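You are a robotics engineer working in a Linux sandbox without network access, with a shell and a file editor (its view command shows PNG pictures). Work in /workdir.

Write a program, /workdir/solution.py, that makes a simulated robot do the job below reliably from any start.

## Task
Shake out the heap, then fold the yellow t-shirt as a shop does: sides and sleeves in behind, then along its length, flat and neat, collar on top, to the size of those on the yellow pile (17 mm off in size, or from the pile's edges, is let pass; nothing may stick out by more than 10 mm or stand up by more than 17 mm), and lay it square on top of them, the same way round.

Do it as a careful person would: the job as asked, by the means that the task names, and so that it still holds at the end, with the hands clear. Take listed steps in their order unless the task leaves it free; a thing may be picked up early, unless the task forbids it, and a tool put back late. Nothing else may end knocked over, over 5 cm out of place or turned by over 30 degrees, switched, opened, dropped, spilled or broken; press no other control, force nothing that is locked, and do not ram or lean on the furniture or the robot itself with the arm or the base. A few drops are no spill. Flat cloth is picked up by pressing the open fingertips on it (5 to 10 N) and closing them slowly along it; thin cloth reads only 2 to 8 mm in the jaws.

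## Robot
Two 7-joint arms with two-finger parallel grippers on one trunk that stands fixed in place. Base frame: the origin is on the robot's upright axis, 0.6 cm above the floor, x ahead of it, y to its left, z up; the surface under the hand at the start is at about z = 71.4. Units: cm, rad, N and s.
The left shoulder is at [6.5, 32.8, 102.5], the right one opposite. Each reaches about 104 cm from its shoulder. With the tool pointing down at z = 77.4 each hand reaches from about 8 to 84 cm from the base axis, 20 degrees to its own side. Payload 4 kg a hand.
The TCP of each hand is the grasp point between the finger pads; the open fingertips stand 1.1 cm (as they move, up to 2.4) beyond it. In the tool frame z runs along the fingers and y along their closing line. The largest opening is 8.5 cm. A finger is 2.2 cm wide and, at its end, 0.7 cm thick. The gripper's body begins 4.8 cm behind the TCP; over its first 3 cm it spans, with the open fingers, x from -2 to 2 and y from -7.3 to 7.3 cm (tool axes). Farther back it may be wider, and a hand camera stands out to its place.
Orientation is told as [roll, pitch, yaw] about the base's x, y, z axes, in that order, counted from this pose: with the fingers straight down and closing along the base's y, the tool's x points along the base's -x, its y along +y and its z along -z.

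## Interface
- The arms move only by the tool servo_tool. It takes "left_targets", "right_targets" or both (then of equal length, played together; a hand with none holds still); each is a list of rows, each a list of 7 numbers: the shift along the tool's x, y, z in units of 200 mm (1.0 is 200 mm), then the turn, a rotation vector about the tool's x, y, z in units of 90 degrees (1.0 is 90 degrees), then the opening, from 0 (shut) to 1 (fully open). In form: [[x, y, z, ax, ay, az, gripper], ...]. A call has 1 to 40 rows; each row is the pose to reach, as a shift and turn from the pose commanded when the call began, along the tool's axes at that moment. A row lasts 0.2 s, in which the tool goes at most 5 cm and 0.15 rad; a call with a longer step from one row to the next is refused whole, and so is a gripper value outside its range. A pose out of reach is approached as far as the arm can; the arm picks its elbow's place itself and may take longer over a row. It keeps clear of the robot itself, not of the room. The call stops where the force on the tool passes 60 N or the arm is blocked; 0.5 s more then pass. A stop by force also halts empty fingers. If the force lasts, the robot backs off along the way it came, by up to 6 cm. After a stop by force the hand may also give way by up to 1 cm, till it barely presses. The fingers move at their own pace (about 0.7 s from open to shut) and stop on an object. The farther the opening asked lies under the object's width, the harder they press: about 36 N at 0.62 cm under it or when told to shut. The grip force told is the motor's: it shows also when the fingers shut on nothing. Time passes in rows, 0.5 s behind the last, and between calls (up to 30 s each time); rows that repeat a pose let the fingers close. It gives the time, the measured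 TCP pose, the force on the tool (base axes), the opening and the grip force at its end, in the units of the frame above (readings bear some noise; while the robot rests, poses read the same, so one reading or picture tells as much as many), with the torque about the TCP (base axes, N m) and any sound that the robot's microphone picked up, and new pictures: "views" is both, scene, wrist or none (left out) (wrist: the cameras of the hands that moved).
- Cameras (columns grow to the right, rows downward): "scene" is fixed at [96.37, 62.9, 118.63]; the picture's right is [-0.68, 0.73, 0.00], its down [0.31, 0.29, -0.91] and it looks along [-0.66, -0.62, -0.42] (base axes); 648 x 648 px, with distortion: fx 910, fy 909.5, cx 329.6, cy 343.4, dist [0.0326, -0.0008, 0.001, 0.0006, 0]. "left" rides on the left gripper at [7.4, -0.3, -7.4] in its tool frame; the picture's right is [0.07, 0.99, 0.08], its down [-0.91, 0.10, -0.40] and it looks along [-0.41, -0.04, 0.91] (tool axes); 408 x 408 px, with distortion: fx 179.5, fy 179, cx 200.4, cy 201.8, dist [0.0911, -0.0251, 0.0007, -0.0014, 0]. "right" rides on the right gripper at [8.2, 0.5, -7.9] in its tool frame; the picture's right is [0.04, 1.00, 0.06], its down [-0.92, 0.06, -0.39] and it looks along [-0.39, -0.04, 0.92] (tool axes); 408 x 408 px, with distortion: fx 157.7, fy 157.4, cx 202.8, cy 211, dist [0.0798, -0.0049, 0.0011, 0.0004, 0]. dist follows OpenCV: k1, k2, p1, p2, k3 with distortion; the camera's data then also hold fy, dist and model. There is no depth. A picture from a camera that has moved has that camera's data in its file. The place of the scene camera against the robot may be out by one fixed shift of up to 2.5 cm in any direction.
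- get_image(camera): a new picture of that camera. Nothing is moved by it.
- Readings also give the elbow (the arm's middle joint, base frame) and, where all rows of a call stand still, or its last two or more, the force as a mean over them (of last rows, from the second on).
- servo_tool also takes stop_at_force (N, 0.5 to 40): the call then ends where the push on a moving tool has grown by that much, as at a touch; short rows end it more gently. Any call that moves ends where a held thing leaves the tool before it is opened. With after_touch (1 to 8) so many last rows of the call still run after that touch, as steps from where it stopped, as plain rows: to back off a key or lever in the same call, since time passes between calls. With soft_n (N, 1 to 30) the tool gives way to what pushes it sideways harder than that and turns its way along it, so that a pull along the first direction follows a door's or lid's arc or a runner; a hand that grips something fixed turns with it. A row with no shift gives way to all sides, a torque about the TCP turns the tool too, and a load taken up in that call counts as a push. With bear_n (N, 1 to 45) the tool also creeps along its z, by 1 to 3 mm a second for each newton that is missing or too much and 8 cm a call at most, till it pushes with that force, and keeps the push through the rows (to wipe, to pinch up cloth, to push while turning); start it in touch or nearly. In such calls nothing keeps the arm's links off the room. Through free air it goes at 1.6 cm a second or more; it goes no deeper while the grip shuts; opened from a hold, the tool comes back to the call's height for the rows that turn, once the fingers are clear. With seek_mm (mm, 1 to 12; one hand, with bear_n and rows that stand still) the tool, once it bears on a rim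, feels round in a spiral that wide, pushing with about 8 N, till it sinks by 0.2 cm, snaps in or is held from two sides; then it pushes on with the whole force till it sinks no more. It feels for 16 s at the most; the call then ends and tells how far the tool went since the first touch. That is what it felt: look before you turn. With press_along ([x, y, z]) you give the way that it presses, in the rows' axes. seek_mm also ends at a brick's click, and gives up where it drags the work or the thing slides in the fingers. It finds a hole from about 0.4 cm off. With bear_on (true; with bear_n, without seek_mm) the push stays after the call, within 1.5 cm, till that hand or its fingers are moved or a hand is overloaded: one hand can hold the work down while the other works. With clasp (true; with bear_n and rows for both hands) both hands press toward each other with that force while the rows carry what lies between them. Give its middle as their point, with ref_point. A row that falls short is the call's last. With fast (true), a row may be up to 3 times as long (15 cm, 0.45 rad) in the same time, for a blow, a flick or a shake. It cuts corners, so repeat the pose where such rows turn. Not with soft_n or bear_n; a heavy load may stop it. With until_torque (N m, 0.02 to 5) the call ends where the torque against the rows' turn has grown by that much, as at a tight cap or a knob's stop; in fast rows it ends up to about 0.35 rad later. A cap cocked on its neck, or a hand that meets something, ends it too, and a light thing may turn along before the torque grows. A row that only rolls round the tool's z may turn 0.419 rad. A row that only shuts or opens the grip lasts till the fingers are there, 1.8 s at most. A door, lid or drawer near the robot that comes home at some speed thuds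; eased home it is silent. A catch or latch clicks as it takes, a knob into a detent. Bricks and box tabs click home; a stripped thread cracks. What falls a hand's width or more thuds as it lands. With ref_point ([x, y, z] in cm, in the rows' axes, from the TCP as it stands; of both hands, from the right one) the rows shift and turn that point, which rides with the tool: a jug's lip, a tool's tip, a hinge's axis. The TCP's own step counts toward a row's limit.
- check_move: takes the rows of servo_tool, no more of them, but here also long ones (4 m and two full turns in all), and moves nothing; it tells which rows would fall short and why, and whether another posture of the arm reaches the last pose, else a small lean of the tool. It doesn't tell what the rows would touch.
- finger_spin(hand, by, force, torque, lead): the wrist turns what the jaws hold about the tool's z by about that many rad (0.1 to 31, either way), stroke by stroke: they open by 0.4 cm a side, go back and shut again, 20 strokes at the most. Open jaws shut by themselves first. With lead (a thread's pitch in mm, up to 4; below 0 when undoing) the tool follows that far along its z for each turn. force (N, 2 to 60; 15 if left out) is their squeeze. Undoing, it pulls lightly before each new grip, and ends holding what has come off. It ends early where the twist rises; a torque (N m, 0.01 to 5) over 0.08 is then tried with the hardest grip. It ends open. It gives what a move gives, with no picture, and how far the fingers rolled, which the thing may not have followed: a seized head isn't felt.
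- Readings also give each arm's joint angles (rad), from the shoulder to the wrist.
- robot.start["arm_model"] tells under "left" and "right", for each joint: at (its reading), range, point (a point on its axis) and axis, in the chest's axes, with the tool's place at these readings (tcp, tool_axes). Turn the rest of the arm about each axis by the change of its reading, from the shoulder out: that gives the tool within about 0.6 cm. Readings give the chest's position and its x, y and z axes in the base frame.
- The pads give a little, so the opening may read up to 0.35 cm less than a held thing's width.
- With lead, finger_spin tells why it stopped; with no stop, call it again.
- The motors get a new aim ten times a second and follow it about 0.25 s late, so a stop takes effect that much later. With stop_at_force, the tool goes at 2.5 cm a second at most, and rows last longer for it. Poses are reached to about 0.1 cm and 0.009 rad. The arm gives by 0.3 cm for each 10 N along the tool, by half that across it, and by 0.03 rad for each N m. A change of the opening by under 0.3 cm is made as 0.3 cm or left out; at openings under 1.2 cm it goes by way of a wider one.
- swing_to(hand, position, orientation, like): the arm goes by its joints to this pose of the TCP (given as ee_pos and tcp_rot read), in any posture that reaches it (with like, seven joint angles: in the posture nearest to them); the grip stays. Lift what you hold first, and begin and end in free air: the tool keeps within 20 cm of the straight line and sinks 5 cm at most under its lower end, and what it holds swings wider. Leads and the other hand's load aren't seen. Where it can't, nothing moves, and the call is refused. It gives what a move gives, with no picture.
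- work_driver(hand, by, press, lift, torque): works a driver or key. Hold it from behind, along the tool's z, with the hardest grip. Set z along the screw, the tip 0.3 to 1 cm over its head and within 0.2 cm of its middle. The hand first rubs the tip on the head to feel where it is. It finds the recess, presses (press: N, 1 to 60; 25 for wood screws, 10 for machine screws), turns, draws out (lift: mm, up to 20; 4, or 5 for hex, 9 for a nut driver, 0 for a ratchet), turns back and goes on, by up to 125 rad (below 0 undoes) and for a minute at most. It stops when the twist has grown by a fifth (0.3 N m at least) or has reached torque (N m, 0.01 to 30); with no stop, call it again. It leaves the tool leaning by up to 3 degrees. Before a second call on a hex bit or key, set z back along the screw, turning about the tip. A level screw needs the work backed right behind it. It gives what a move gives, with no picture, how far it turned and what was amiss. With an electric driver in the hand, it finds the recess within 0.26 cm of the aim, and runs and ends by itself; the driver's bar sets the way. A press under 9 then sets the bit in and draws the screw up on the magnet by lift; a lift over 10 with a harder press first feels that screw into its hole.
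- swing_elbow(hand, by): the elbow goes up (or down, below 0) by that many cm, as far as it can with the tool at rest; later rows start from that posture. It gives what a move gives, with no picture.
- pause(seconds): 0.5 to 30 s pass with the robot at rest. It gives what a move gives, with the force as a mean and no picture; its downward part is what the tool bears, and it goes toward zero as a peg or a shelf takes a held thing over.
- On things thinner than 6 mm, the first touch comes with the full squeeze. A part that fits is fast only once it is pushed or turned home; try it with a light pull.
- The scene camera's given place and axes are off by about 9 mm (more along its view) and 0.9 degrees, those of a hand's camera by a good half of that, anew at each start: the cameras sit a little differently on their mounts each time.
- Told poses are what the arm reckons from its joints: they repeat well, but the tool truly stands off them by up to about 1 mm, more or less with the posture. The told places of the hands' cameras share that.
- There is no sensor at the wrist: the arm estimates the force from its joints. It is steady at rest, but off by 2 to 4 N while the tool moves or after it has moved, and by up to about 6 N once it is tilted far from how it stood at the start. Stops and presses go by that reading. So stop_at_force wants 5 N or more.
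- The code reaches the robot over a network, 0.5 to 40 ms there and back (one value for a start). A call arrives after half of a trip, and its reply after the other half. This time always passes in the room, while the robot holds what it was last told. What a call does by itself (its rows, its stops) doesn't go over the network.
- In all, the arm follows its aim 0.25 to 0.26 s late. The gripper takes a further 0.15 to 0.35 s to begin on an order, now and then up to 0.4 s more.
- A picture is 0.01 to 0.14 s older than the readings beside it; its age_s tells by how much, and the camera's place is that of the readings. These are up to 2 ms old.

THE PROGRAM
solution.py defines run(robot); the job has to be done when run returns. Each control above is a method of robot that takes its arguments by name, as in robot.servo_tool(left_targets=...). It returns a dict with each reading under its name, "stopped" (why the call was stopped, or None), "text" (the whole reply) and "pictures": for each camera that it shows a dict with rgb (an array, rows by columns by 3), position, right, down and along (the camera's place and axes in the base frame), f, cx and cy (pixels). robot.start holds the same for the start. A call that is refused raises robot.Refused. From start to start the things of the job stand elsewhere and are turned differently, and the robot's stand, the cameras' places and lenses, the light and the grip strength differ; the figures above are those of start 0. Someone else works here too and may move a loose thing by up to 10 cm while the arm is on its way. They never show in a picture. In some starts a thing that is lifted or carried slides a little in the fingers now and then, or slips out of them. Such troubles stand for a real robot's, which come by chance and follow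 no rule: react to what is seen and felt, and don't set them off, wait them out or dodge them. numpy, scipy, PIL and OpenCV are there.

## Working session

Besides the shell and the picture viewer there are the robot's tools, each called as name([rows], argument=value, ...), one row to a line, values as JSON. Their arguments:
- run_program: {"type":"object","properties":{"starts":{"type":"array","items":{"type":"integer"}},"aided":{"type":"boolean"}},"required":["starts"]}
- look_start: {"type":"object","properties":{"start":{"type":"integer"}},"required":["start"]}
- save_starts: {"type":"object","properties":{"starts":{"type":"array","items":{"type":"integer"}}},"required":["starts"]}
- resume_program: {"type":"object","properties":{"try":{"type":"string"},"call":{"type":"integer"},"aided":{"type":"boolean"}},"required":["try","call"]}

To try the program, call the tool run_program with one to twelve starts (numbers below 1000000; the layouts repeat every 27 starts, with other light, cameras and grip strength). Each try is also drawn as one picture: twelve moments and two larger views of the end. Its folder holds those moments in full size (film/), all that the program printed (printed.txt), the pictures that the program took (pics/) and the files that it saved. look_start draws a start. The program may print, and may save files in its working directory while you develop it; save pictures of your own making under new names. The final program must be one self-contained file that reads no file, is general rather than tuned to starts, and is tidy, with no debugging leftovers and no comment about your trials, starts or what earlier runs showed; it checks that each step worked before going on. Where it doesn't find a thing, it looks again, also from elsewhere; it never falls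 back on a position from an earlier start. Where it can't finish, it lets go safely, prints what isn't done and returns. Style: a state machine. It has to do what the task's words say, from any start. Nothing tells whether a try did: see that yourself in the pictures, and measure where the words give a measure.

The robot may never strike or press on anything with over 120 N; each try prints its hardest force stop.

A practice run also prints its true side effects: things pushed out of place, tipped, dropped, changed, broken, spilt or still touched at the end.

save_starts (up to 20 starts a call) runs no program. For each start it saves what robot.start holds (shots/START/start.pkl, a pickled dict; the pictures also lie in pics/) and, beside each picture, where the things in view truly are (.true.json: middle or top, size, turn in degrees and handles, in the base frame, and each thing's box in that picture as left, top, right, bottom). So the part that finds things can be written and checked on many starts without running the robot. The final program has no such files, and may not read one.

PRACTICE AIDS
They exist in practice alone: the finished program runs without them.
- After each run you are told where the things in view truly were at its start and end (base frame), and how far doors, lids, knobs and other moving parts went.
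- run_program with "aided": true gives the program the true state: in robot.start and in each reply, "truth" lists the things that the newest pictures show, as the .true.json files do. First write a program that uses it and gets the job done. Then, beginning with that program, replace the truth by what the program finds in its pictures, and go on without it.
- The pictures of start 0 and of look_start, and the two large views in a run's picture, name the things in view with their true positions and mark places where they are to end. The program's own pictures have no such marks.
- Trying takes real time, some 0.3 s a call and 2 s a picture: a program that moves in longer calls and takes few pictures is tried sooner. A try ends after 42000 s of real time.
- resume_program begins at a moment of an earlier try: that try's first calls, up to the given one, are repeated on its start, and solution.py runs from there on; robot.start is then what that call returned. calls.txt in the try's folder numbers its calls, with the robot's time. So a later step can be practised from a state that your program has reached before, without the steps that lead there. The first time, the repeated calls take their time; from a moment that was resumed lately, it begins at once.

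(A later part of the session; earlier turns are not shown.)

```bash
cd /workdir && cat src/s_states.py
```

```text
# ---------------------------------------------------------------- the job

FOLDED = np.array([22.9, 18.7])           # length and width of a shirt on the pile
FOLDED_PRINT = np.array([-3.5, 0.8])      # the middle of its print
PACKET = np.array([21.3, 17.7])           # its size as it shows before it is laid there
PACKET_LEEWAY = np.array([2.2, 1.8])
HEM_SHORT = 2.3          # how far short of the collar's tips the hem is to end
CURL = 0.8               # how far outside a side's crease the fold is aimed
HEM_BITE = 2.5
OFF_SIZE, STICK_OUT, STAND_UP = 1.7, 1.0, 1.7       # what the task lets pass


def blend(a, b, share, turn):
    """The frame that share of the way from a to b, which differ by that turn."""
    return Frame(a.origin + share * (b.origin - a.origin), a.angle + share * turn)


def arc(xy, crease, land):
    """The course that folds a held point over a crease (a frame on it that points the way of the fold)."""
    radius = -crease.into(xy)[0]
    return [Stop(xy + crease.ahead * radius * (t + (1 - np.cos(np.pi * t)) / 2),
                 np.sin(np.pi * t) * (0.8 * radius + 0.3) + land * t, over=t) for t in np.arange(1, 7) / 6]


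class Folding(Hands):
    """The state machine. Each state is a method that gives the next state, or None at the end."""

    def __init__(self, robot):
        super().__init__(robot)
        self.place = None         # where the shirt is to lie flat, front down
        self.blot = None          # the cloth as last seen
        self.shirt = None         # the shirt's own frame as last seen
        self.laid = None          # the frame between the hands that have just laid it on the table
        self.corners = []         # (tip, way inward) of the two corners to take next
        self.shaken = False
        self.hem_lays = 0         # how often it has been laid by its hem since it was last shaken out
        self.face_up = True
        self.tucks = 0            # how often it has been tucked in on the pile
        self.troubles = 0
        self.done = False

    def work(self, state):
        """Runs the states; after a step that fails, the shirt is put down and looked at anew."""
        while state:
            mark(self, state)  #DEV
            try:
                state = state()
            except Exception as trouble:
                print(f"{state.__name__}: {trouble}")
                if not isinstance(trouble, Trouble): print(_tb.format_exc())  #DEV
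                self.troubles += 1
                if state == self.finish:
                    return
                state = self.finish if self.troubles > V['troubles'] else self.recover if self.place else self.survey
            if state in (self.pick_up, self.pick_up_by_seam, self.lift_by_tips, self.take_back) and self.reading["time"] > V['seconds']:
                state = self.finish

    # -- seeing the cloth

    def look(self, xy=None, span=54.0, height=0.3, hand=None, park=True):
        """Finds the cloth in a picture that takes in so much of the table round a place."""
        xy = self.place.out((21, 0)) if xy is None else xy
        near = self.nearer_hand(xy)
        for h, wider in ((hand, 0), (hand, 8)) if hand else ((near, 0), (other(near), 0), (near, 10)):
            turn = np.clip(wrap(self.table.edge.angle - self.arm[h].bearing(xy)), -0.6, 0.6)
            view = self.overlook(h, xy, span + wider, turn, park)
            if view is None:
                continue
            self.follow_pile(view, 2.5)
            pile = np.c_[np.tile(self.pile.out(rectangle(24, 20)), (2, 1)), [self.z] * 4 + [self.pile_z + 3] * 4]
            self.blot = find_cloth(view, self.centre, self.z + height, pile)
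            if self.blot:
                if park: snap(self)  #DEV
                return self.blot
        raise Trouble("the shirt wasn't seen")

    def is_face_up(self, flat):
        """Whether the front of the shirt's lower part faces up; as believed where that can't be seen."""
        if self.blot.grid.area(self.blot.inked) < 3:
            return self.face_up and not flat
        return self.blot.grid.area(self.blot.wheels) > 0.8

    def showing(self, rim):
        """These points of the shirt's rim as they show from above, where the collar droops over the edge."""
        drooping = np.maximum(-3.0 - self.table.edge.into(self.shirt.out(rim))[:, 0], 0)
        return rim - np.outer(drooping, (1, 0))

    def find_laid_hem(self, laid):
        """Tells whether the hem's corners show about where they have just been laid."""
        self.shirt = laid
        for _ in range(2):
            (a, _), (b, _) = self.corners = [self.blot.corner(self.shirt, xy) for xy in HEM_CORNERS]
            self.shirt = Frame((a + b) / 2, angle_of(across(b - a)))
        return np.linalg.norm(laid.into([a, b]) - HEM_CORNERS, axis=1).max() < 9 and 24 < np.linalg.norm(a - b) < 36

    # -- states

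    def survey(self):
        self.look_round()
        self.calibrate_cameras()
        heap = self.map_table()
        self.touch_table(heap)
        self.place = self.choose_place()
        save_survey(self, heap)  #DEV
        return self.sort_out

    def choose_place(self):
        """The best place for the flat shirt: collar at the near edge, clear of things, hem in reach."""
        edge = self.table.edge

        def cost(place):
            rim = self.off_things(place.out(RIM))
            reach = max(np.linalg.norm(place.out((21, -21.5 * SIDE[h])) - self.arm[h].shoulder[:2]) for h in HANDS)
            ledge = edge.into(place.out([[41.6, 9.3], [41.6, -9.3]]))[:, 0].min()
            tight = np.maximum([3.5 - rim[RIM[:, 0] > 20].min(), 4 - rim[RIM[:, 0] < 20].min()], 0)
            return (np.sum(1.2 * tight + (0.4, 1.0) * tight ** 2) + 0.08 * max(0, reach - 62) ** 2
                    + 0.4 * max(0, -ledge) ** 2 + 0.3 * ledge + 20 * wrap(place.angle + np.pi - edge.angle) ** 2)

        middle = edge.into(self.centre)[1]
        return min((Frame(edge.out((v, middle + u)), edge.angle + np.pi + turn) for v, u, turn
                    in product(np.arange(39, 45, 0.5), np.arange(-12, 12.1, 0.5), np.arange(-0.2, 0.31, 0.1))), key=cost)

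    def sort_out(self):
        """Looks how the shirt lies, and picks what brings it nearer to lying flat on its front."""
        laid, self.laid = self.laid, None
        blot = None
        with suppress(Trouble):
            blot = self.look()
        if not blot or blot.area < 100:
            return self.check
        if self.off_things(self.place.out(RIM)).min() < 1:
            self.place = self.choose_place()
        agreement, self.shirt = blot.hem()
        print('SEEN area %.0f hem %.2f ink %.1f/%.1f' % (blot.area, agreement, blot.grid.area(blot.inked), blot.grid.area(blot.wheels)))  #DEV
        if not self.shaken or blot.area < 500:
            return self.pick_up
        if laid is self.place and blot.area < 1120:
            return self.pick_up_by_seam if self.find_laid_hem(laid) else self.pick_up
        if agreement < 0.87:
            if laid is not self.place:
                return self.pick_corners(laid) if laid else self.pick_up
            self.face_up = self.is_face_up(True)
            return self.lift_by_hem if self.find_laid_hem(laid) else self.pick_up
        rim = self.showing(BODY_RIM)
        body = blot.fit(rim, self.shirt)
        flat = blot.agreement(rim, body) > 0.8 and abs(body.into(self.shirt.origin)[0]) < 2.5
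        self.face_up = self.is_face_up(flat)
        print('   flat %.2f wings %.1f up %s rolled %.1f off' % (blot.agreement(rim, body), blot.wings(body), self.face_up, body.into(self.shirt.origin)[0]), self.place.into(body.origin), np.degrees(wrap(body.angle - self.place.angle)))  #DEV
        placed = abs(wrap(body.angle - self.place.angle)) < 0.25 and np.linalg.norm(body.origin - self.place.origin) < 5
        if self.face_up or not flat or not placed or blot.wings(body) < 18:
            self.corners = [blot.corner(self.shirt, xy) for xy in HEM_CORNERS]
            return self.lift_by_hem
        self.shirt = body
        return self.fold_first_side

    def pick_corners(self, laid):
        """Picks the ends of a straight edge as long as the hem, or else those of the longest diagonal."""
        blot = self.blot
        x, y = laid.into(blot.outline).T
        ends = [blot.outline[np.argmax(x + side * y)] for side in (1, -1)]
        edges = [(end, tip) for end, tip in product(ends, blot.tips(2.5))
                 if 25 < np.linalg.norm(tip - end) < 34 and laid.into(tip)[0] < -15 and blot.bend(end, tip) < 1.85]
        if edges:
            a, b = min(edges, key=lambda edge: blot.bend(*edge))
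            if across(b - a) @ (blot.middle - a) < 0:
                a, b = b, a
            self.shirt = Frame((a + b) / 2, angle_of(across(b - a)))
            self.face_up = self.is_face_up(blot.area > 1250)
        else:
            a, b = max(product(ends, blot.outline[x < x.min() + 2.5]), key=lambda pair: np.linalg.norm(pair[0] - pair[1]))
        self.corners = [(tip, blot.inward(tip)) for tip in (a, b)]
        print('PICK', bool(edges), laid.into(a), laid.into(b))  #DEV
        return self.lift_by_hem if edges else self.lift_by_tips if np.linalg.norm(a - b) > 40 else self.pick_up

    def pick_up(self):
        """Takes the shirt with one hand by the end that stands out most."""
        blot = self.blot
        tip = blot.outline[np.argmax(np.linalg.norm(blot.outline - blot.middle, axis=1)
                                     + 3 * np.minimum(self.table.grid.read(self.table.room, blot.outline), 6))]
        self.take(self.nearer_hand(tip), self.grip_at(tip, blot.inward(tip), 3.0, strict=0.3))
        return self.shake_out

    def pick_up_by_seam(self):
        """Takes the upper side seam of a shirt that lies flattened the wrong way, with its seams in the middle."""
        xy = self.shirt.out((5, 0))
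        self.take(self.nearer_hand(xy), Grip(xy + 2 * self.shirt.left, self.shirt.left, 4.5, 0.3, 0.0))
        return self.shake_out

    def take(self, hand, grip, park=True):
        for _, p, shut in self.pinches(hand, grip):
            if park or self.clearance({hand: p}) > 2:
                return self.pinch({hand: [p, shut]}, grip.thick, park)
        raise Trouble("the shirt can't be reached")

    def shake_out(self):
        """Shakes the shirt from one hand, then from its lowest end, and takes the end that is lowest then."""
        hand = max(HANDS, key=self.holds)
        self.trail(hand)
        self.let_go(hand)
        self.go({hand: self.parked(hand, self.centre),
                 other(hand): self.raised(other(hand), self.at[other(hand)], self.z + 20)}, step=9)
        self.trail(other(hand))
        self.shaken, self.hem_lays = True, 0
        return self.spread

    def trail(self, hand):
        """Shakes the held shirt, trails it over the table, and takes its last end with the other hand."""
        line = Frame(self.place.out((22, 0)), self.table.edge.angle + SIDE[hand] * np.pi / 2)
        self.carry({hand: self.raised(hand, self.at[hand], self.z + 22)},
                   {hand: self.carrying(hand, line.out((-12, 0)), 58)}, step=9)
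        self.shake(hand)
        self.carry({hand: self.carrying(hand, line.out((-14, 0)), 50)},
                   {hand: self.carrying(hand, line.out((23, 0)), 17)}, step=6)
        outline = self.look(line.out((-8, 0)), 40, 0.6, other(hand), park=False).outline
        away = outline - self.at[hand][:2]
        tip = outline[np.argmax(np.linalg.norm(away, axis=1) * (away @ line.ahead < 0))]
        self.take(other(hand), self.grip_at(tip, self.blot.inward(tip), 3.0, strict=0.3), park=False)

    def lift_by_tips(self):
        """Takes the two corners that were picked, to spread the shirt between them."""
        edge = self.table.edge
        grips = [self.grip_at(*corner, 2.6, strict=0.5) for corner in sorted(self.corners, key=lambda c: -c[0] @ edge.left)]
        turn = wrap(angle_of(edge.left) - angle_of(grips[0].xy - grips[1].xy))
        paths = self.plan(grips, [[Stop(g.xy, 20, turn, 0)] for g in grips], edge.ahead, HANDS)
        if not paths:
            return self.pick_up
        self.pinch(paths)
        return self.spread

    def spread(self):
        """Stretches and shakes the shirt between both hands, and draws it over the near edge onto the table."""
        span = (self.at["left"] - self.at["right"])[:3]
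        start = Frame((self.at["left"] + self.at["right"]) / 2, angle_of(span) - np.pi / 2)
        edge = self.table.edge
        lane = Frame(edge.out((0, edge.into(self.place.out((22, 0)))[1])), edge.angle)
        turn, width = wrap(edge.angle - start.angle), np.linalg.norm(span) - 3
        yaws = {h: self.at[h][YAW] for h in HANDS}

        def station(ahead, height, share=1.0, aside=0.0, narrower=0.0):
            frame = blend(start, Frame(lane.out((ahead, aside)), 0), share, turn)
            return self.carrying_pair(frame, width - narrower, height, {h: yaws[h] + share * turn for h in HANDS})

        def crowding(end):
            aside, narrower = end
            room = self.off_things(lane.out([[33, aside + s * (width - narrower) / 2] for s in (1, -1)]))
            return 4 * np.maximum(6.5 - room, 0).sum() + narrower + 0.7 * abs(aside)

        self.carry(*[station(6, 20 + 28 * share, share) for share in np.linspace(0, 1, 4)], step=8)
        self.shake(*HANDS)
        while width < 52 and (self.force("right") - self.force("left"))[:2] @ edge.left < 8:
            width += 2
            self.carry(station(6, 48))
        width -= 2
        print('WIDTH', width)  #DEV
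        self.carry(station(6, 48))
        self.shake(*HANDS)
        aside, narrower = min(product(range(-7, 8), range(11)), key=crowding)
        print('END', aside, narrower)  #DEV
        self.carry(station(-6, 44, aside=aside), station(-3, 12, aside=aside), station(26, 10, aside=aside),
                   station(33, 4, aside=aside, narrower=narrower))
        self.laid, self.face_up = Frame(lane.out((33, aside)), lane.angle), True
        self.let_go(*HANDS)
        return self.sort_out

    def hem_plan(self, hem, corners, goal, over, by_edge):
        """Paths that take the shirt by its hem's corners and lay it in the goal, turned over or not."""
        grips = [self.grip_at(*corner, HEM_BITE) for corner in corners]
        way = -1 if over else 1
        turn = wrap(angle_of(way * goal.ahead) - hem.angle)
        if abs(turn) > 2.3:
            return None
        inset = HEM_BITE / np.sqrt(2)
        back = self.table.edge.into(goal.origin)[0]
        laying = ([(back - 6, 48), (back + 5, 44), (back + 3, 12), (back / 2, 9)] if by_edge else [(26, 48), (26, 36), (15, 18)])
        laying = [(*s, 0.5) for s in laying] + [(inset + 5, 5, 0.2 + 0.6 * over), (inset, 0.8, over)]
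        frames = [Frame(goal.out((x, 0)), hem.angle + turn) for x, _, _ in laying]
        start = Frame(hem.out((9, 0)), hem.angle)
        courses = []
        for side in (1, -1):
            held = (0, side * (HEM[1] - inset))
            courses.append([Stop(blend(start, frames[0], share, turn).out(held), height, share * turn)
                            for share, height in ((0, 16), (0.25, 32), (0.6, 44))]
                           + [Stop(frame.out(held), height, turn, part)
                              for frame, (_, height, part) in zip(frames, laying)])
        return self.plan(grips, courses, hem.ahead)

    def lift_by_hem(self):
        """Lays the shirt on its front in its place; or sideways first, where the hands have to change corners."""
        goal = self.place
        paths = self.hem_plan(self.shirt, self.corners, goal, self.face_up, True)
        sign = SIDE[self.nearer_hand(self.centre)]
        for turn in sign * np.array([-1.5, -1.7, -1.9, 1.5, 1.3, 1.7, -1.3]):
            if not paths:
                goal = Frame(self.place.out((24, 0)) - 15 * heading(self.place.angle + turn), self.place.angle + turn)
                later = [(goal.out(xy), unit(goal.ahead - np.sign(xy[1]) * goal.left)) for xy in HEM_CORNERS]
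                paths = (self.hem_plan(goal, later, self.place, False, True)
                         and self.hem_plan(self.shirt, self.corners, goal, self.face_up, False))
                print('SIDEWAYS', turn, bool(paths))  #DEV
        self.hem_lays += 1
        if not paths or self.hem_lays > 6:
            return self.pick_up
        self.pinch(paths)
        self.follow(paths, 0, 4, step=8)
        if goal is self.place:
            self.shake(*HANDS)
        self.follow(paths, 4)
        self.laid, self.face_up = goal, False
        self.wipe_off({h: unit(np.sign(goal.into(self.at[h][:2])[1]) * goal.left - goal.ahead) for h in HANDS})
        return self.sort_out if goal is self.place else self.change_corners

    def change_corners(self):
        """Finds the corners of the hem that has been laid sideways, for the hands to take them the other way."""
        laid, self.laid = self.laid, None
        self.look()
        return self.lift_by_hem if self.find_laid_hem(laid) else self.sort_out

    def fold(self, grips, crease, landings):
        """Folds the gripped cloth over a crease, with a hand for each grip, and sets it down at these heights."""
        way = crease.ahead
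        paths = self.plan(grips, [arc(g.xy, crease, land) for g, land in zip(grips, landings)], way)
        if not paths:
            raise Trouble("the fold is out of reach")
        self.pinch(paths, grips[0].thick)
        self.follow(paths, 0, 3, step=3.0)
        self.follow(paths, 3, step=3.0)
        self.wipe_off({h: 2 * (g.inward @ way) * way - g.inward for h, g in zip(paths, grips)})

    def fold_side(self, side, line):
        """Folds in a side and its sleeve along a line of the shirt's frame."""
        shirt, blot, flip = self.shirt, self.blot, np.array([1, side])
        outward = side * shirt.left
        low, high = shirt.out(line) + CURL * outward
        corner, inward = blot.corner(shirt, HEM * flip)
        cuff = blot.farthest(outward, shirt.out(SLEEVE * flip), 7)
        slack = np.clip(SLEEVE[1] - 1.5 - side * shirt.into(cuff)[1], 0, 4)
        high = high - 0.3 * slack * outward
        grips = [self.grip_at(corner, unit(inward - 0.3 * outward), 3.5, giving_way=shirt.ahead),
                 self.grip_at(cuff, blot.inward(cuff), 3.0, strict=0.5)]
        self.fold(grips, Frame(low, angle_of(high - low) - side * np.pi / 2), (1.1, 1.3))

    def fold_first_side(self):
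        """Folds in the side that is toward the pile."""
        self.fold_side(1, CREASE)
        rim = self.showing(RIM[(RIM[:, 1] < 6.5) & (RIM[:, 1] > -16)])
        self.shirt = self.look(self.shirt.out((21, 0)), height=0.5).fit(rim, self.shirt)
        print('SIDE', self.blot.agreement(rim, self.shirt), profile(self.blot, self.shirt, (2, 10, 20, 30, 38)))  #DEV
        if self.blot.agreement(rim, self.shirt) < 0.7 or np.abs(self.blot.flank(self.shirt, CREASE) - CREASE).max() > 2:
            raise Trouble("the first side doesn't lie neatly")
        return self.fold_second_side

    def fold_second_side(self):
        """Folds in the other side, at the pile's width from the first crease."""
        self.fold_side(-1, self.blot.flank(self.shirt, CREASE) - CREASE * [0, 2])
        strip, length, width = self.look(self.shirt.out((21, 0)), height=0.9).box(self.shirt.angle)
        print('STRIP', length, width, self.blot.excess(strip, length, width), profile(self.blot, self.shirt, (2, 10, 20, 30, 38)))  #DEV
        if abs(width - CREASE[:, 1].sum()) > 2 or length < 40 or self.blot.excess(strip, length, width) > 2:
            raise Trouble("the second side doesn't lie neatly")
        return self.fold_length

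    def end_grips(self, frame, aside, bite, gap, thick):
        """Grips through all layers on the rear end of a folded piece, so far to each side of its middle line."""
        grips = []
        for side in (1, -1):
            line = frame.out(np.linspace((-30, side * aside), (0, side * aside), 300))
            xy = line[np.argmax(self.blot.inside(line) > 0)] + bite * frame.ahead
            grips.append(Grip(xy, unit(frame.ahead - 0.3 * side * frame.left), gap, 0.6, thick))
        return grips

    def fold_length(self):
        """Folds the hem onto the shoulders."""
        strip, _, width = self.blot.box(self.shirt.angle)
        grips = self.end_grips(strip, width / 2 - V['in2'], V['bite2'], 5.4, 0.35)
        hem = strip.into([grip.xy for grip in grips])[:, 0].mean() - V['bite2']
        self.fold(grips, Frame(strip.out((hem + (COLLAR[0] - HEM_SHORT) / 2, 0)), strip.angle), (V['land2'], V['land2']))
        self.shirt = Frame(strip.out((FOLDED[0] / 2, 0)), strip.angle)
        return self.stack

    def measure_fold(self):
        """Finds the folded shirt and checks its shape."""
        self.shirt, *size = self.look(self.shirt.origin, 42, 1.5).box(self.shirt.angle)
        print('PACKET', *size, self.blot.excess(self.shirt, *size), profile(self.blot, self.shirt, (-8, -4, 0, 4, 8)))  #DEV
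        if np.any(np.abs(size - PACKET) > V['tol'] + PACKET_LEEWAY) or self.blot.excess(self.shirt, *size) > V['tol'] + 1.2:
            raise Trouble("the fold isn't neat")

    def find_pile(self):
        for hand, distance in ((self.nearer_hand(self.pile.origin), 34), ("left", 50), ("right", 50)):
            view = self.watch(hand, self.pile.origin, self.pile_z, distance)
            if view and self.follow_pile(view, 0.7):
                return
        raise Trouble("the pile wasn't seen")

    def stack(self):
        """Lifts the folded shirt by its fold, and draws it over the pile's far end onto the pile, front up."""
        self.find_pile()
        self.measure_fold()
        packet, pile = self.shirt, Frame(self.pile.origin, self.pile.angle + np.pi)
        grips = self.end_grips(packet, V['aside4'], V['bite4'], 4.8, V['thick4'])
        turn, top = wrap(pile.angle - packet.angle), self.pile_z - self.z
        rear, courses = packet.into([grip.xy for grip in grips])[:, 0].mean(), []
        for grip in grips:
            x, y = packet.into(grip.xy)
            courses.append([Stop(packet.out((x + ahead, y)), height, 0, over)
                            for ahead, height, over in V['up4']]
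                           + [Stop(pile.out((ahead, y * V['wide4'])), top + height, turn, over)
                              for ahead, height, over in (*V['down4'], (V['end4'] + rear - x, V['land4'], 1.0))])
        paths = self.plan(grips, courses, packet.ahead)
        if not paths:
            raise Trouble("the pile is out of reach")
        self.pinch(paths, grips[0].thick)
        self.follow(paths, 0, 3, step=3.0)
        self.follow(paths, 3, 6, step=3.5)
        self.follow(paths, 6, step=2.0)
        self.wipe_off({h: unit(pile.ahead + 0.2 * s * pile.left) for h, s in zip(paths, (1, -1))}, 3.0)
        self.tucks = 0
        return self.check

    def look_at_pile(self):
        """Finds the outline of the pile with what lies on it; gives the heights of that over the pile."""
        near = self.nearer_hand(self.pile.origin)
        for hand, wider in ((near, 0), (other(near), 0), (near, 8)):
            views = [self.overlook(hand, self.pile.origin, span + wider, aside=aside)
                     for span, aside in ((44, 0), (36, 0.2), (36, -0.2))]
            self.blot = all(views) and find_cloth(views[0], self.pile.origin, self.pile_z + 2.0, None)
            if self.blot:
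                grid = Grid(self.pile.origin, FOLDED - 3, 0.25, self.pile.angle)
                return relief(views, grid, self.pile_z + np.arange(0, 8, 0.1)) - self.pile_z
        raise Trouble("the pile wasn't seen")

    def check(self):
        """Looks whether the shirt lies flat and square on the pile, print up and the same way round.

        While there is time to do it better, only a part of the task's tolerances is let pass.
        """
        usual, highest = np.percentile(self.look_at_pile(), [50, 97])
        if highest < 1.5:
            raise Trouble("the shirt wasn't seen")
        blot, share = self.blot, 0.75 if self.reading["time"] < V['patience'] else 0.95
        self.shirt, *size = blot.box(self.pile.angle)
        print('RESULT', self.pile.into(self.shirt.origin), np.degrees(self.shirt.angle - self.pile.angle), *size, blot.excess(self.pile, *FOLDED), blot.excess(self.shirt, *size), 'HEIGHT', usual + self.pile_z - self.z, highest + self.pile_z - self.z, blot.grid.area(blot.inked), blot.inked.any() and self.pile.into(blot.grid.middle(blot.inked)), profile(blot, self.pile, (-8, -4, 0, 4, 8)))  #DEV
        if blot.grid.area(blot.inked) < 35 or highest - usual > share * STAND_UP \
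                or np.linalg.norm(self.pile.into(blot.grid.middle(blot.inked)) - FOLDED_PRINT) > 3:
            return self.take_back
        if self.tucks < 3 and 0.5 < blot.excess(self.shirt, size[0], min(size[1], FOLDED[1])) < 3:
            return self.tuck_in
        self.done = (max(*np.abs(size - FOLDED), blot.excess(self.pile, *FOLDED)) < share * OFF_SIZE
                     and blot.excess(self.shirt, *size) < share * STICK_OUT)
        return self.finish if self.done else self.take_back

    def tuck_in(self):
        """Pushes the part of a flank that sticks out most under the top layer, with the sides of the fingertips."""
        top, _, width = self.blot.box(self.pile.angle)
        x, y = max(top.into(self.blot.outline), key=lambda xy: abs(xy[1]))
        outward, hand = np.sign(y) * top.left, self.nearer_hand(top.out((x, y)))
        middle = top.out((np.clip(x, -8, 7), 0))
        bearing = self.arm[hand].bearing(middle)
        yaw = bearing + wrap(2 * (angle_of(outward) - bearing)) / 2
        outer, inner = (set_down(self.raised(hand, pose(middle + aside * outward, 0, yaw, -0.35 * outward, 2.6),
                                             self.pile_z + 0.8), self.pile_z + 0.8)
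                        for aside in (abs(y) + 2.5, min(width, FOLDED[1]) / 2 + V['tuck']))
        print('TUCK', x, y, outer, inner)  #DEV
        self.travel({hand: outer, other(hand): self.parked(other(hand), middle)})
        self.carry({hand: changed(outer, 3)}, {hand: outer, "step": 1.5}, {hand: inner, "step": 0.7}, empty=True)
        snap(self)  #DEV
        self.go({hand: outer, "step": 1.5}, {hand: changed(outer, 5)})
        self.tucks += 1
        return self.check

    def take_back(self):
        """Takes a shirt that lies badly off the pile again."""
        hand = self.nearer_hand(self.pile.origin)
        grip = Grip(self.pile.out((5, 0)), self.pile.ahead, 4.0, 0.0, 0.0)
        for _, p, shut in self.pinches(hand, grip, floor=self.pile_z - self.z + 1.5)[:1]:
            self.pinch({hand: [p, shut]})
        raise Trouble("the shirt didn't lie neatly on the pile")

    def recover(self):
        """Brings what the hands still hold over the middle of the table, and lets it go there."""
        hands = [h for h in HANDS if self.holds(h)]
        if hands:
            hand = hands[0]
            self.let_go(other(hand))
            self.go({h: self.raised(h, self.at[h], max(self.at[h][Z], self.z + 12)) for h in HANDS})
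            self.travel({other(hand): self.parked(other(hand), self.centre)})
            self.go({hand: self.raised(hand, self.at[hand], self.z + 50)},
                    *({hand: self.carrying(hand, self.centre, height)} for height in (55, 10)), step=7)
        self.let_go(*HANDS)
        return self.sort_out

    def finish(self):
        """Lets go, takes the hands clear, and says what is left undone."""
        if any(self.holds(h) for h in HANDS):
            self.recover()
        if self.centre is not None:
            self.travel({h: self.parked(h, self.centre) for h in HANDS})


def run(robot):
    job = Folding(robot)
    job.work(job.survey)
    print("The shirt lies folded on the pile." if job.done else "Not done: the shirt isn't folded and on the pile.")
```

```bash
cd /workdir && cat src/a_motion.py src/n_hands.py
```

```text
from collections import namedtuple
from contextlib import suppress
from itertools import combinations, permutations, product

import numpy as np
import cv2
from scipy import ndimage, optimize
from scipy.spatial.transform import Rotation

HANDS = ("left", "right")
FULL_OPENING = 8.5
TIP = 2.4                # shut fingertips beyond the TCP
CAMERA = np.array([8.0, 0.0, -7.8])      # roughly where a hand carries its camera
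JOINT_MARGINS = np.array([0.1] * 6 + [0.35])
X, Y, Z, YAW, LEAN_X, LEAN_Y, GAP = range(7)


class Trouble(Exception):
    """A step could not be done."""


def unit(v):
    v = np.asarray(v, float)
    return v / max(np.linalg.norm(v), 1e-9)


def heading(angle):
    return np.array([np.cos(angle), np.sin(angle)])


def angle_of(v):
    return float(np.arctan2(v[1], v[0]))


def across(v):
    """The plane vector v turned a quarter turn to the left."""
    return np.array([-v[1], v[0]])


def wrap(angle):
    return (angle + np.pi) % (2 * np.pi) - np.pi


def rectangle(length, width):
    return np.array([[1, 1], [1, -1], [-1, -1], [-1, 1]]) * [length / 2, width / 2]


def other(hand):
    return "right" if hand == "left" else "left"


def pose(xy, z, yaw, lean=(0.0, 0.0), gap=0.0):
    """Place of the shut fingertips, bearing of the camera's side, lean of the fingers, opening."""
    return np.array([xy[0], xy[1], z, yaw, lean[0], lean[1], gap], float)


def changed(p, dz=0.0, gap=None, shift=(0.0, 0.0)):
    q = p.copy()
    q[:3] += (shift[0], shift[1], dz)
    if gap is not None:
        q[GAP] = gap
    return q


def lean_matrix(lean):
    return cv2.Rodrigues(np.array([lean[1], -lean[0], 0.0]))[0]


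def tool_frame(p):
    """TCP and tool axes (columns) of a pose."""
    c, s = heading(p[YAW])
    axes = lean_matrix(p[LEAN_X:GAP]) @ np.array([[c, s, 0], [s, -c, 0], [0, 0, -1]])
    return p[:3] - TIP * axes[:, 2], axes


def fingertips(p):
    """The outer corners of both fingertips, which draw back as they open."""
    drawn_back = 5.69 - np.sqrt(5.715 ** 2 - (p[GAP] / 2 - 0.55) ** 2)
    return p[:3] + np.c_[rectangle(2.2, p[GAP] + 1.4), [-drawn_back] * 4] @ tool_frame(p)[1].T


def set_down(p, z):
    """The pose moved up or down till its lowest fingertip is at the level z."""
    return changed(p, z - fingertips(p)[:, 2].min())


class Arm:
    """What one arm reaches with its elbow up."""

    def __init__(self, model, chest):
        points = np.array(model["point"]) + chest
        self.shoulder = np.array([points[0, 0], points[0, 1], points[1, 2]])
        self.upper = np.linalg.norm(points[3] - points[1])
        self.fore = np.linalg.norm(points[5] - points[3])
        self.hand = np.linalg.norm(np.array(model["tcp"]) + chest - points[5])
        self.sense = np.sign(model["axis"][0][2])
        self.limits = np.array(model["range"])[:, 1]

    def bearing(self, xy):
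        return angle_of(np.asarray(xy[:2]) - self.shoulder[:2])

    def wrist(self, p):
        """Where the wrist is, from the shoulder."""
        tcp, axes = tool_frame(p)
        return tcp - self.hand * axes[:, 2] - self.shoulder

    def joints(self, p):
        """Joint angles for a pose, or None where the wrist is too far or too near."""
        wrist, axes = self.wrist(p), tool_frame(p)[1]
        a, b, d = self.upper, self.fore, np.linalg.norm(wrist)
        if not 27.0 < d < a + b - 1.2:
            return None
        swing = angle_of(wrist)
        elbow = np.pi - np.arccos((a * a + b * b - d * d) / (2 * a * b))
        lift = np.arccos(wrist[2] / d) - np.arccos((a * a + d * d - b * b) / (2 * a * d))
        (cs, ss), (cp, sp) = heading(swing), heading(lift + elbow)
        forearm = np.array([[cs * cp, -ss, cs * sp], [ss * cp, cs, ss * sp], [-sp, 0, cp]])
        m = forearm.T @ axes * [-1, -1, 1]
        roll, bend = np.arctan2(m[1, 2], m[0, 2]), np.arccos(np.clip(m[2, 2], -1, 1))
        spin = np.arctan2(m[2, 1], -m[2, 0])
        if abs(roll) > 2.0:
            roll, bend, spin = wrap(roll + np.pi), -bend, spin + np.pi
        spin = swing - p[YAW] + wrap(spin - swing + p[YAW])
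        return np.array([self.sense * swing, lift, 0.0, elbow, -self.sense * roll, bend, -self.sense * spin])

    def reaches(self, p, joints=7):
        q = self.joints(p)
        return q is not None and bool(np.all((np.abs(q) < self.limits - JOINT_MARGINS)[:joints]))

    def leaning(self, p, most=1.3):
        """The pose with the least further lean along the arm that is in reach, or None."""
        out = heading(self.bearing(p)) * (1 if np.linalg.norm(self.wrist(p)) > 33 else -1)
        for extra in np.arange(0.0, most + 1e-6, 0.05):
            q = p.copy()
            q[LEAN_X:GAP] += extra * out
            if self.reaches(q, joints=6):
                return q
        return None

    def watching(self, target, distance, turn=0.0, aside=(0.0, 0.0)):
        """A pose whose camera has the target at that distance, clear of the fingers; or None."""
        bearing = self.bearing(target)
        offset = CAMERA + [aside[0] * distance, aside[1] * distance, distance - TIP]
        for lean in np.arange(0.0, 1.3, 0.05):
            p = pose((0, 0), 0, bearing + turn, lean * heading(bearing), FULL_OPENING)
            p[:3] = target - tool_frame(p)[1] @ offset
            if self.reaches(p):
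                return p
        return None

    def balls(self, p):
        """Middles and radii of balls that cover the hand and the arm."""
        tcp, axes = tool_frame(p)
        finger, knuckle = 0.6 + p[GAP] / 2, 3.6 + p[GAP] / 4
        local = np.array([[0, finger, 0, 1.8], [0, -finger, 0, 1.8], [0, knuckle, -6, 2.4], [0, -knuckle, -6, 2.4],
                          [*CAMERA, 3.0], [6, 0, -16, 4.5], [-4, 0, -10, 3.5]]
                         + [[0, 0, z, 5.0] for z in (-11, -16, -21, -26, -31)])
        wrist = tcp - self.hand * axes[:, 2]
        span = np.linalg.norm(wrist - self.shoulder)
        along = (wrist - self.shoulder) / span
        foot = (self.upper ** 2 - self.fore ** 2 + span ** 2) / (2 * span)
        rise = np.sqrt(max(self.upper ** 2 - foot ** 2, 0))
        elbow = self.shoulder + foot * along + rise * unit(np.array([0, 0, 1]) - along[2] * along)
        shares = np.linspace(0.2, 1, 5)
        limbs = [end + np.outer(shares, elbow - end) for end in (wrist, self.shoulder)]
        column = self.shoulder - np.outer([0, 7, 14, 21], [0, 0, 1])
        return (np.vstack([tcp + local[:, :3] @ axes.T, *limbs, column]),
                np.r_[local[:, 3], np.tile(5 + 0.17 * rise * shares, 2), [5.5] * 4])


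def room_between(first, second):
    """The least distance between two sets of balls."""
    (a, ra), (b, rb) = first, second
    return float((np.linalg.norm(a[:, None] - b, axis=2) - ra[:, None] - rb).min())


class Motion:
    """Plays paths of poses on the two hands."""

    def __init__(self, robot):
        self.robot = robot
        self.reading = robot.start
        chest = np.array(robot.start["chest position"])
        self.arm = {h: Arm(robot.start["arm_model"][h], chest) for h in HANDS}
        self.at = {}
        for h in HANDS:
            self.at[h] = self.measured(h)

    def measured(self, hand):
        axes = self.axes(hand)
        tip = np.array(self.reading[hand + "_ee_pos"]) + TIP * axes[:, 2]
        lean = unit(axes[:2, 2]) * np.arccos(np.clip(-axes[2, 2], -1, 1))
        bearing = self.arm[hand].bearing(tip)
        yaw = bearing + wrap(angle_of(lean_matrix(lean).T @ axes[:, 0]) - bearing)
        return pose(tip, tip[2], yaw, lean, min(self.opening(hand), FULL_OPENING))

    def axes(self, hand):
        return Rotation.from_euler("xyz", self.reading[hand + "_tcp_rot"]).as_matrix() * [-1, 1, -1]

    def opening(self, hand):
        return float(self.reading[hand + "_opening"])

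    def force(self, hand):
        return np.array(self.reading[hand + "_contact_force"])

    def note(self, reply):
        """Keeps a reply; tells whether the hands stand where they were sent."""
        self.reading = reply
        arrived = True
        for h in HANDS:
            real = self.measured(h)
            off = np.linalg.norm(real[:3] - self.at[h][:3]) > 0.9
            off = off or np.abs(tool_frame(real)[1] - tool_frame(self.at[h])[1]).max() > 0.05
            if off:
                self.at[h] = changed(real, gap=self.at[h][GAP])
                arrived = False
        return arrived and not reply["stopped"]

    def clearance(self, poses):
        """The least distance between the two arms at these poses."""
        return room_between(*(self.arm[h].balls(poses.get(h, self.at[h])) for h in HANDS))

    def rows(self, hand, poses):
        origin, frame = tool_frame(self.at[hand])
        rows = []
        for p in poses:
            tcp, axes = tool_frame(p)
            turn = Rotation.from_matrix(frame.T @ axes).as_rotvec() / (np.pi / 2)
            row = [*(frame.T @ (tcp - origin) / 20.0), *turn, np.clip(p[GAP] / FULL_OPENING, 0, 1)]
            rows.append([float(v) for v in row])
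        return rows

    def play(self, paths, **options):
        """One row for each pose of the paths; tells whether all were done."""
        count = len(next(iter(paths.values())))
        for first in range(0, count, 40):
            part = {h: path[first:first + 40] for h, path in paths.items()}
            reply = self.robot.servo_tool(**{h + "_targets": self.rows(h, part[h]) for h in part}, **options)
            for h in part:
                self.at[h] = part[h][-1].copy()
            done = self.note(reply)
            if reply["stopped"] or "bear_n" in options or "out of reach" in reply["text"]:
                for h in part:
                    self.at[h] = changed(self.measured(h), gap=part[h][-1][GAP])
            if not done:
                return False
        return True

    def between(self, stations, step=4.6, turn=0.14):
        """Paths through the stations (each a dict of poses by hand) in rows of at most that step and turn."""
        hands = [h for h in HANDS if any(h in s for s in stations)]
        last = {h: self.at[h] for h in hands}
        paths = {h: [] for h in hands}
        for station in stations:
            goal = {h: station.get(h, last[h]) for h in hands}
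            count = 1
            for h in hands:
                d = goal[h] - last[h]
                spin = abs(d[YAW]) + np.linalg.norm(d[LEAN_X:GAP])
                way = np.linalg.norm(d[:3]) + TIP * np.linalg.norm(d[LEAN_X:GAP])
                count = max(count, int(np.ceil(max(way / station.get("step", step), spin / turn) - 1e-6)))
            for h in hands:
                paths[h] += [last[h] + (goal[h] - last[h]) * k / count for k in range(1, count + 1)]
            last = goal
        return paths

    def go(self, *stations, step=4.6, **options):
        if step > 5.0:
            return self.play(self.between(stations, step, 0.03 * step), fast=True, **options)
        return self.play(self.between(stations, step), **options)

    def swing(self, hand, p):
        """Goes to a pose by the joints, into the posture with the elbow up."""
        tcp, axes = tool_frame(p)
        angles = Rotation.from_matrix(axes * [-1, 1, -1]).as_euler("xyz")
        self.reading = self.robot.swing_to(hand=hand, position=tcp.tolist(), orientation=angles.tolist(),
                                           like=self.arm[hand].joints(p).tolist())
        self.at[hand] = changed(self.measured(hand), gap=self.at[hand][GAP])

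    def rest(self, seconds=0.5):
        self.note(self.robot.pause(seconds=seconds))


# ---------------------------------------------------------------- handling cloth

# Where the inner fingertip comes down, the way from there into the cloth, the opening,
# how much the closing direction matters, and how thick the cloth lies there.
Grip = namedtuple("Grip", "xy inward gap strict thick")

# Where a held point goes and how high over the table, how far the cloth has been turned
# by then, how far it has been turned over (0.5 while it hangs), and how the fingers lean.
Stop = namedtuple("Stop", "xy height turn over lean", defaults=(0.0, 0.5, (0.0, 0.0)))

LEANS = [np.arange(*limits) for limits in ((0, 0.24, 0.05), (0.25, 0.69, 0.05), (0.7, 1.06, 0.05), (-0.25, -0.64, -0.05))]
MOST_TURN = 2.7
FLAT_THICKNESS = 0.13    # of the unfolded shirt under a fingertip
APPROACH = 7.0           # the height from which two hands come down to a pinch


class Hands(Bench):
    """Plans and plays pinches, and the ways that the pinched cloth is carried."""

    def body_height(self, hand, p):
        middles, radii = self.arm[hand].balls(p)
        return (middles[2:12, 2] - radii[2:12]).min() - self.z

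    def crowding(self, hand, p, height):
        """How far the hand's body reaches into other things, if these are that high."""
        middles, radii = (part[2:12] for part in self.arm[hand].balls(p))
        over = np.maximum(middles[:, 2] - self.z - height, 0)
        aside = np.maximum(self.off_things(middles[:, :2]), 0)
        return max(0.0, (radii - np.hypot(over, aside)).max())

    def pinches(self, hand, grip, floor=0.0):
        """(cost, open pose, shut pose) of the ways to take a grip, cheapest first.

        Leaning fingers meet the cloth with their lower corners, so these are what is aimed.
        """
        arm, found = self.arm[hand], []
        bearing = arm.bearing(grip.xy)
        for off, side in product(np.radians(np.arange(-75, 76, 15)), (1, -1)):
            closing = heading(angle_of(grip.inward) + off)
            turn = wrap(angle_of(closing) + side * np.pi / 2 - bearing)
            for leans in LEANS if abs(turn) < MOST_TURN else ():
                for lean in leans:
                    tilt = lean * heading(bearing + turn) + grip.thick / grip.gap * closing
                    xy = grip.xy - closing * grip.gap / 2 + np.sin(lean) * heading(bearing + turn)
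                    p = pose(xy, self.z + floor + np.sin(abs(lean)), bearing + turn, tilt, grip.gap)
                    if arm.reaches(p) and arm.reaches(changed(p, 3)):
                        p = set_down(p, self.z + floor)
                        found.append((grip.strict * off ** 2 + lean ** 2 + 0.02 * turn ** 2,
                                      p, changed(p, gap=0.0, shift=closing * grip.gap / 2)))
                        break
        if not floor:
            found = [(cost + 0.03 * self.crowding(hand, p, 10.0), p, shut) for cost, p, shut in found
                     if self.off_things(fingertips(p)[:, :2]).min() > 0.3 and self.table.edge.into(p[:2])[0] > 0.3
                     and self.crowding(hand, p, 4.6) < 0.3 and self.body_height(hand, p) > 0]
        return sorted(found, key=lambda f: f[0])

    def holding(self, hand, stop, yaw, lean):
        """A pose in reach that holds cloth at the stop, or None."""
        arm = self.arm[hand]
        if abs(yaw - arm.bearing(stop.xy)) > MOST_TURN:
            return None
        p = arm.leaning(pose(stop.xy, self.z + stop.height, yaw, lean + stop.lean), 1.6)
        if p is None or not arm.reaches(p):
            return None
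        p = changed(set_down(changed(p, gap=1.5), p[Z]), gap=0.0)
        return p if self.body_height(hand, p) > min(stop.height - 1.0, 5.0) else None

    def dodging(self, hand, stop, beside, spread):
        """The lean that takes a wrist away from the other arm, whose hand is at the stop beside."""
        shoulder = self.arm[other(hand)].shoulder[:2]
        line = Frame(shoulder, angle_of(beside.xy - shoulder))
        along, aside = line.into(stop.xy) - line.into(beside.xy)
        if along > 0:
            return unit(beside.xy - stop.xy) * np.clip(0.035 * (spread - np.hypot(along, aside)), 0, 0.7)
        lean = np.clip(0.035 * (spread - SIDE[hand] * aside), 0, 0.9)
        return lean * unit(-SIDE[hand] * line.left - along / 15 * heading(self.arm[hand].bearing(stop.xy)))

    def carries(self, hand, pinches, course, dodges, toward, most):
        """(cost, poses, balls) of the best ways to carry a pinch along the course.

        As far as it can, the hand turns and leans with the cloth between its pads, so that this is
        bent but not wrung; `toward` points from the held edge into the cloth.
        """
        cloth, trials = Frame((0, 0), angle_of(toward)), []
        for cost, p, shut in pinches:
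            closing, lean = unit(cloth.into((shut - p)[:2])), cloth.into(p[LEAN_X:GAP])
            twist, slant = -2 * angle_of(closing), angle_of(closing) + lean @ across(closing)
            for turned, leant in product((1, 0.7, 0.35, 0) if abs(twist) > 0.6 else (1,), (1.4, 1, 0.5, 0)):
                if (leant > 1 and abs(slant) < 1.35) or (leant and turned < 0.7):
                    continue
                hanging = np.sign(slant) * leant * np.clip(abs(slant) - 0.3, 0, 0.9)
                wrung = 0.25 * (twist * (1 - turned)) ** 2 + 0.4 * (slant - hanging) ** 2
                trials.append((cost + wrung + 0.03 * (twist * turned) ** 2, p, shut,
                               twist * turned, min(leant, 1) * lean, hanging))
        found = []
        for cost, p, shut, twist, lying, hanging in sorted(trials, key=lambda t: t[0]):
            path, beyond = [p, shut], np.sin(p[LEAN_X:GAP] @ heading(p[YAW]))
            for stop, dodge in zip(course, dodges):
                flat, yaw = 1 - 2 * stop.over, p[YAW] + stop.turn + stop.over * twist
                lean = Frame((0, 0), cloth.angle + stop.turn).out(lying * (flat, abs(flat)) + (0, (1 - abs(flat)) * hanging))
                lean += unit(dodge) * max(0, unit(dodge) @ (dodge - lean))
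                path.append(self.holding(hand, stop._replace(xy=stop.xy + beyond * heading(yaw)), yaw, lean))
                if path[-1] is None:
                    break
            else:
                halfway = [(a + b) / 2 for a, b in zip(path[1:], path[2:])]
                over = self.raised(hand, p, self.z + APPROACH)
                found.append((cost, path, [self.arm[hand].balls(q) for q in path + halfway + [over]]))
                if len(found) == most:
                    break
        return found

    def plan(self, grips, courses, toward, hands=None):
        """The poses, from the pinch on, of the hands that best take these grips along their courses; or None."""
        orders = [hands] if hands else list(permutations(HANDS, len(grips)))
        pinches = {(h, k): self.pinches(h, grips[k]) for order in orders for k, h in enumerate(order)}
        for spread in (20, 27, 34, 42) if len(grips) > 1 else (0,):
            options = []
            for order in orders:
                ways = []
                for k, h in enumerate(order):
                    leans = [self.dodging(h, *stops, spread) for stops in zip(courses[k], courses[-1 - k])]
                    ways.append(self.carries(h, pinches[h, k], courses[k], leans, toward, 70 if spread else 1))
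                far = sum(np.linalg.norm(g.xy - self.arm[h].shoulder[:2]) for g, h in zip(grips, order))
                options += [(sum(w[0] for w in choice) + 0.002 * far, order, choice) for choice in product(*ways)]
            for cost, order, choice in sorted(options, key=lambda o: o[0]):
                if not spread or all(room_between(*balls) > 1.5 for balls in zip(choice[0][2], choice[1][2])):
                    print('PLAN %.2f' % cost, spread, *[(h, w[1][0][:6], w[1][:5][-1][3:6], w[1][-1][3:6]) for h, w in zip(order, choice)])  #DEV
                    self.cost = cost, spread  #DEV
                    return {h: w[1] for h, w in zip(order, choice)}
        return None

    def grip_at(self, tip, inward, bite, strict=0.6, thick=FLAT_THICKNESS, giving_way=None):
        """A grip on a corner or edge; deeper in, or along the way given, where other things leave no room."""
        gap = bite + 1.2
        for moved in np.arange(0.0, 6.0, 0.5):
            xy = tip + bite * inward + moved * (inward if giving_way is None else giving_way)
            if self.off_things(xy - (gap + 0.7) * inward)[0] > 1.0 \
                    and self.table.edge.into(xy - gap / 2 * inward)[0] > 0.5:
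                break
        return Grip(xy, inward, gap, strict, thick)

    def pinch(self, paths, thick=FLAT_THICKNESS, park=True):
        """Takes the cloth at the start of each path; a hand that feels too little tries again farther in."""
        idle = {h: self.parked(h, self.centre) for h in HANDS if park and h not in paths}
        self.travel({**idle, **{h: path[0] for h, path in paths.items()}}, APPROACH if len(paths) > 1 else SAFE)
        ways = {h: unit((path[1] - path[0])[:2]) for h, path in paths.items()}
        missing = list(paths)
        for deeper in (0.0, 0.7, 1.5):
            self.nip({h: changed(paths[h][0], gap=paths[h][0][GAP] + deeper, shift=deeper / 2 * ways[h])
                      for h in missing}, ways)
            snap(self)  #DEV
            missing = [h for h in paths if self.opening(h) < (0.125 + 0.42 * thick if deeper < 1 else 0.1)]
            if not missing:
                return
            print('MISSED', missing)  #DEV
            self.let_go(*missing, gap=2.0)
            self.go({h: changed(self.at[h], 2.0) for h in missing})
        raise Trouble("a pinch took no cloth")

    def nip(self, poses, ways):
        """Presses the open fingertips on the cloth, and shuts the outer finger along it against the inner one."""
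        above, shutting = {}, {}
        for h, p in poses.items():
            along = tool_frame(p)[1][:, 2]
            above[h] = changed(p, 0.2 - 0.6 * along[2], shift=-0.6 * along[:2])
        self.carry({h: changed(p, 3.0) for h, p in above.items()}, {"step": 1.1, **above}, empty=True)
        self.play({h: [p] * 5 for h, p in above.items()}, bear_n=8)
        for h, p in poses.items():
            sink = np.clip(self.at[h][Z] - p[Z] - 0.1, 0, 0.2)
            shutting[h] = [changed(self.at[h], -sink, gap * p[GAP], moved * p[GAP] * ways[h])
                           for gap, moved in ((0.8, 0.0), (0.6, 0.12), (0.45, 0.27), (0.33, 0.4), (0.0, 0.4))]
            shutting[h].append(changed(shutting[h][-1], 1.0))
        self.play(shutting)

    def holds(self, hand):
        return self.at[hand][GAP] == 0 and self.opening(hand) > 0.06

    def carry(self, *stations, step=4.6, empty=False):
        """Goes through the stations, and checks that the hands got there with what they hold."""
        arrived = self.go(*stations, step=step)
        if not empty and not all(self.holds(h) for h in HANDS if h in stations[-1]):
            raise Trouble("the cloth slipped out of a hand")
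        off = max(np.linalg.norm(self.at[h][:3] - stations[-1][h][:3]) for h in HANDS if h in stations[-1])
        if not arrived and off > 1.5:
            raise Trouble("a hand didn't get to its place")

    def follow(self, paths, first=0, last=None, step=4.6):
        """Carries the pinched cloth through these stops of its course."""
        stations = [dict(zip(paths, poses)) for poses in zip(*paths.values())][2:]
        self.carry(*stations[first:last], step=step)
        snap(self)  #DEV

    def let_go(self, *hands, gap=4.5):
        self.play({h: [changed(self.at[h], gap=gap)] for h in hands})

    def wipe_off(self, ways, length=2.0, gap=2.5):
        """Opens a little and strokes the pinched cloth flat, each hand along its way."""
        self.let_go(*ways, gap=gap)
        ends = {h: self.raised(h, changed(self.at[h], shift=length * way), self.at[h][Z]) for h, way in ways.items()}
        self.go({"step": 1.0, **ends}, {"step": 2.0, **{h: self.raised(h, p, p[Z] + 4) for h, p in ends.items()}})
        snap(self)  #DEV

    def carrying(self, hand, xy, height, yaw=None, lean=(0.0, 0.0)):
        """A pose in reach that holds cloth high over a place."""
        arm = self.arm[hand]
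        bearing = arm.bearing(xy)
        turn = 0.0 if yaw is None else np.clip(yaw - bearing, -2.5, 2.5)
        p = arm.leaning(pose(xy, self.z + height, bearing + turn, lean), 1.6)
        if p is None:
            raise Trouble("a place is out of reach")
        return p

    def carrying_pair(self, frame, width, height, yaws):
        """Poses that hold cloth left and right of a frame, with the wrists spread as far as the arms need."""
        for spread in np.arange(0.0, 0.81, 0.05):
            poses = {h: self.carrying(h, frame.out((0, SIDE[h] * width / 2)), height, yaws[h],
                                      -SIDE[h] * spread * frame.left) for h in HANDS}
            if self.clearance(poses) > 2.5:
                return poses
        raise Trouble("the arms are in each other's way")

    def shake(self, *hands, by=9.0):
        """Two quick strokes down and up, unless a joint would have to swing far for them."""
        ends = [[self.arm[h].joints(changed(self.at[h], dz)) for dz in (-1, -by)] for h in hands]
        if all(a is not None and b is not None and np.abs(a - b)[::2].max() < 0.5 for a, b in ends):
            self.play({h: [changed(self.at[h], dz) for dz in (-by, 0, -by, 0, 0)] for h in hands}, fast=True)
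        else: print('NOSHAKE', ends)  #DEV
```

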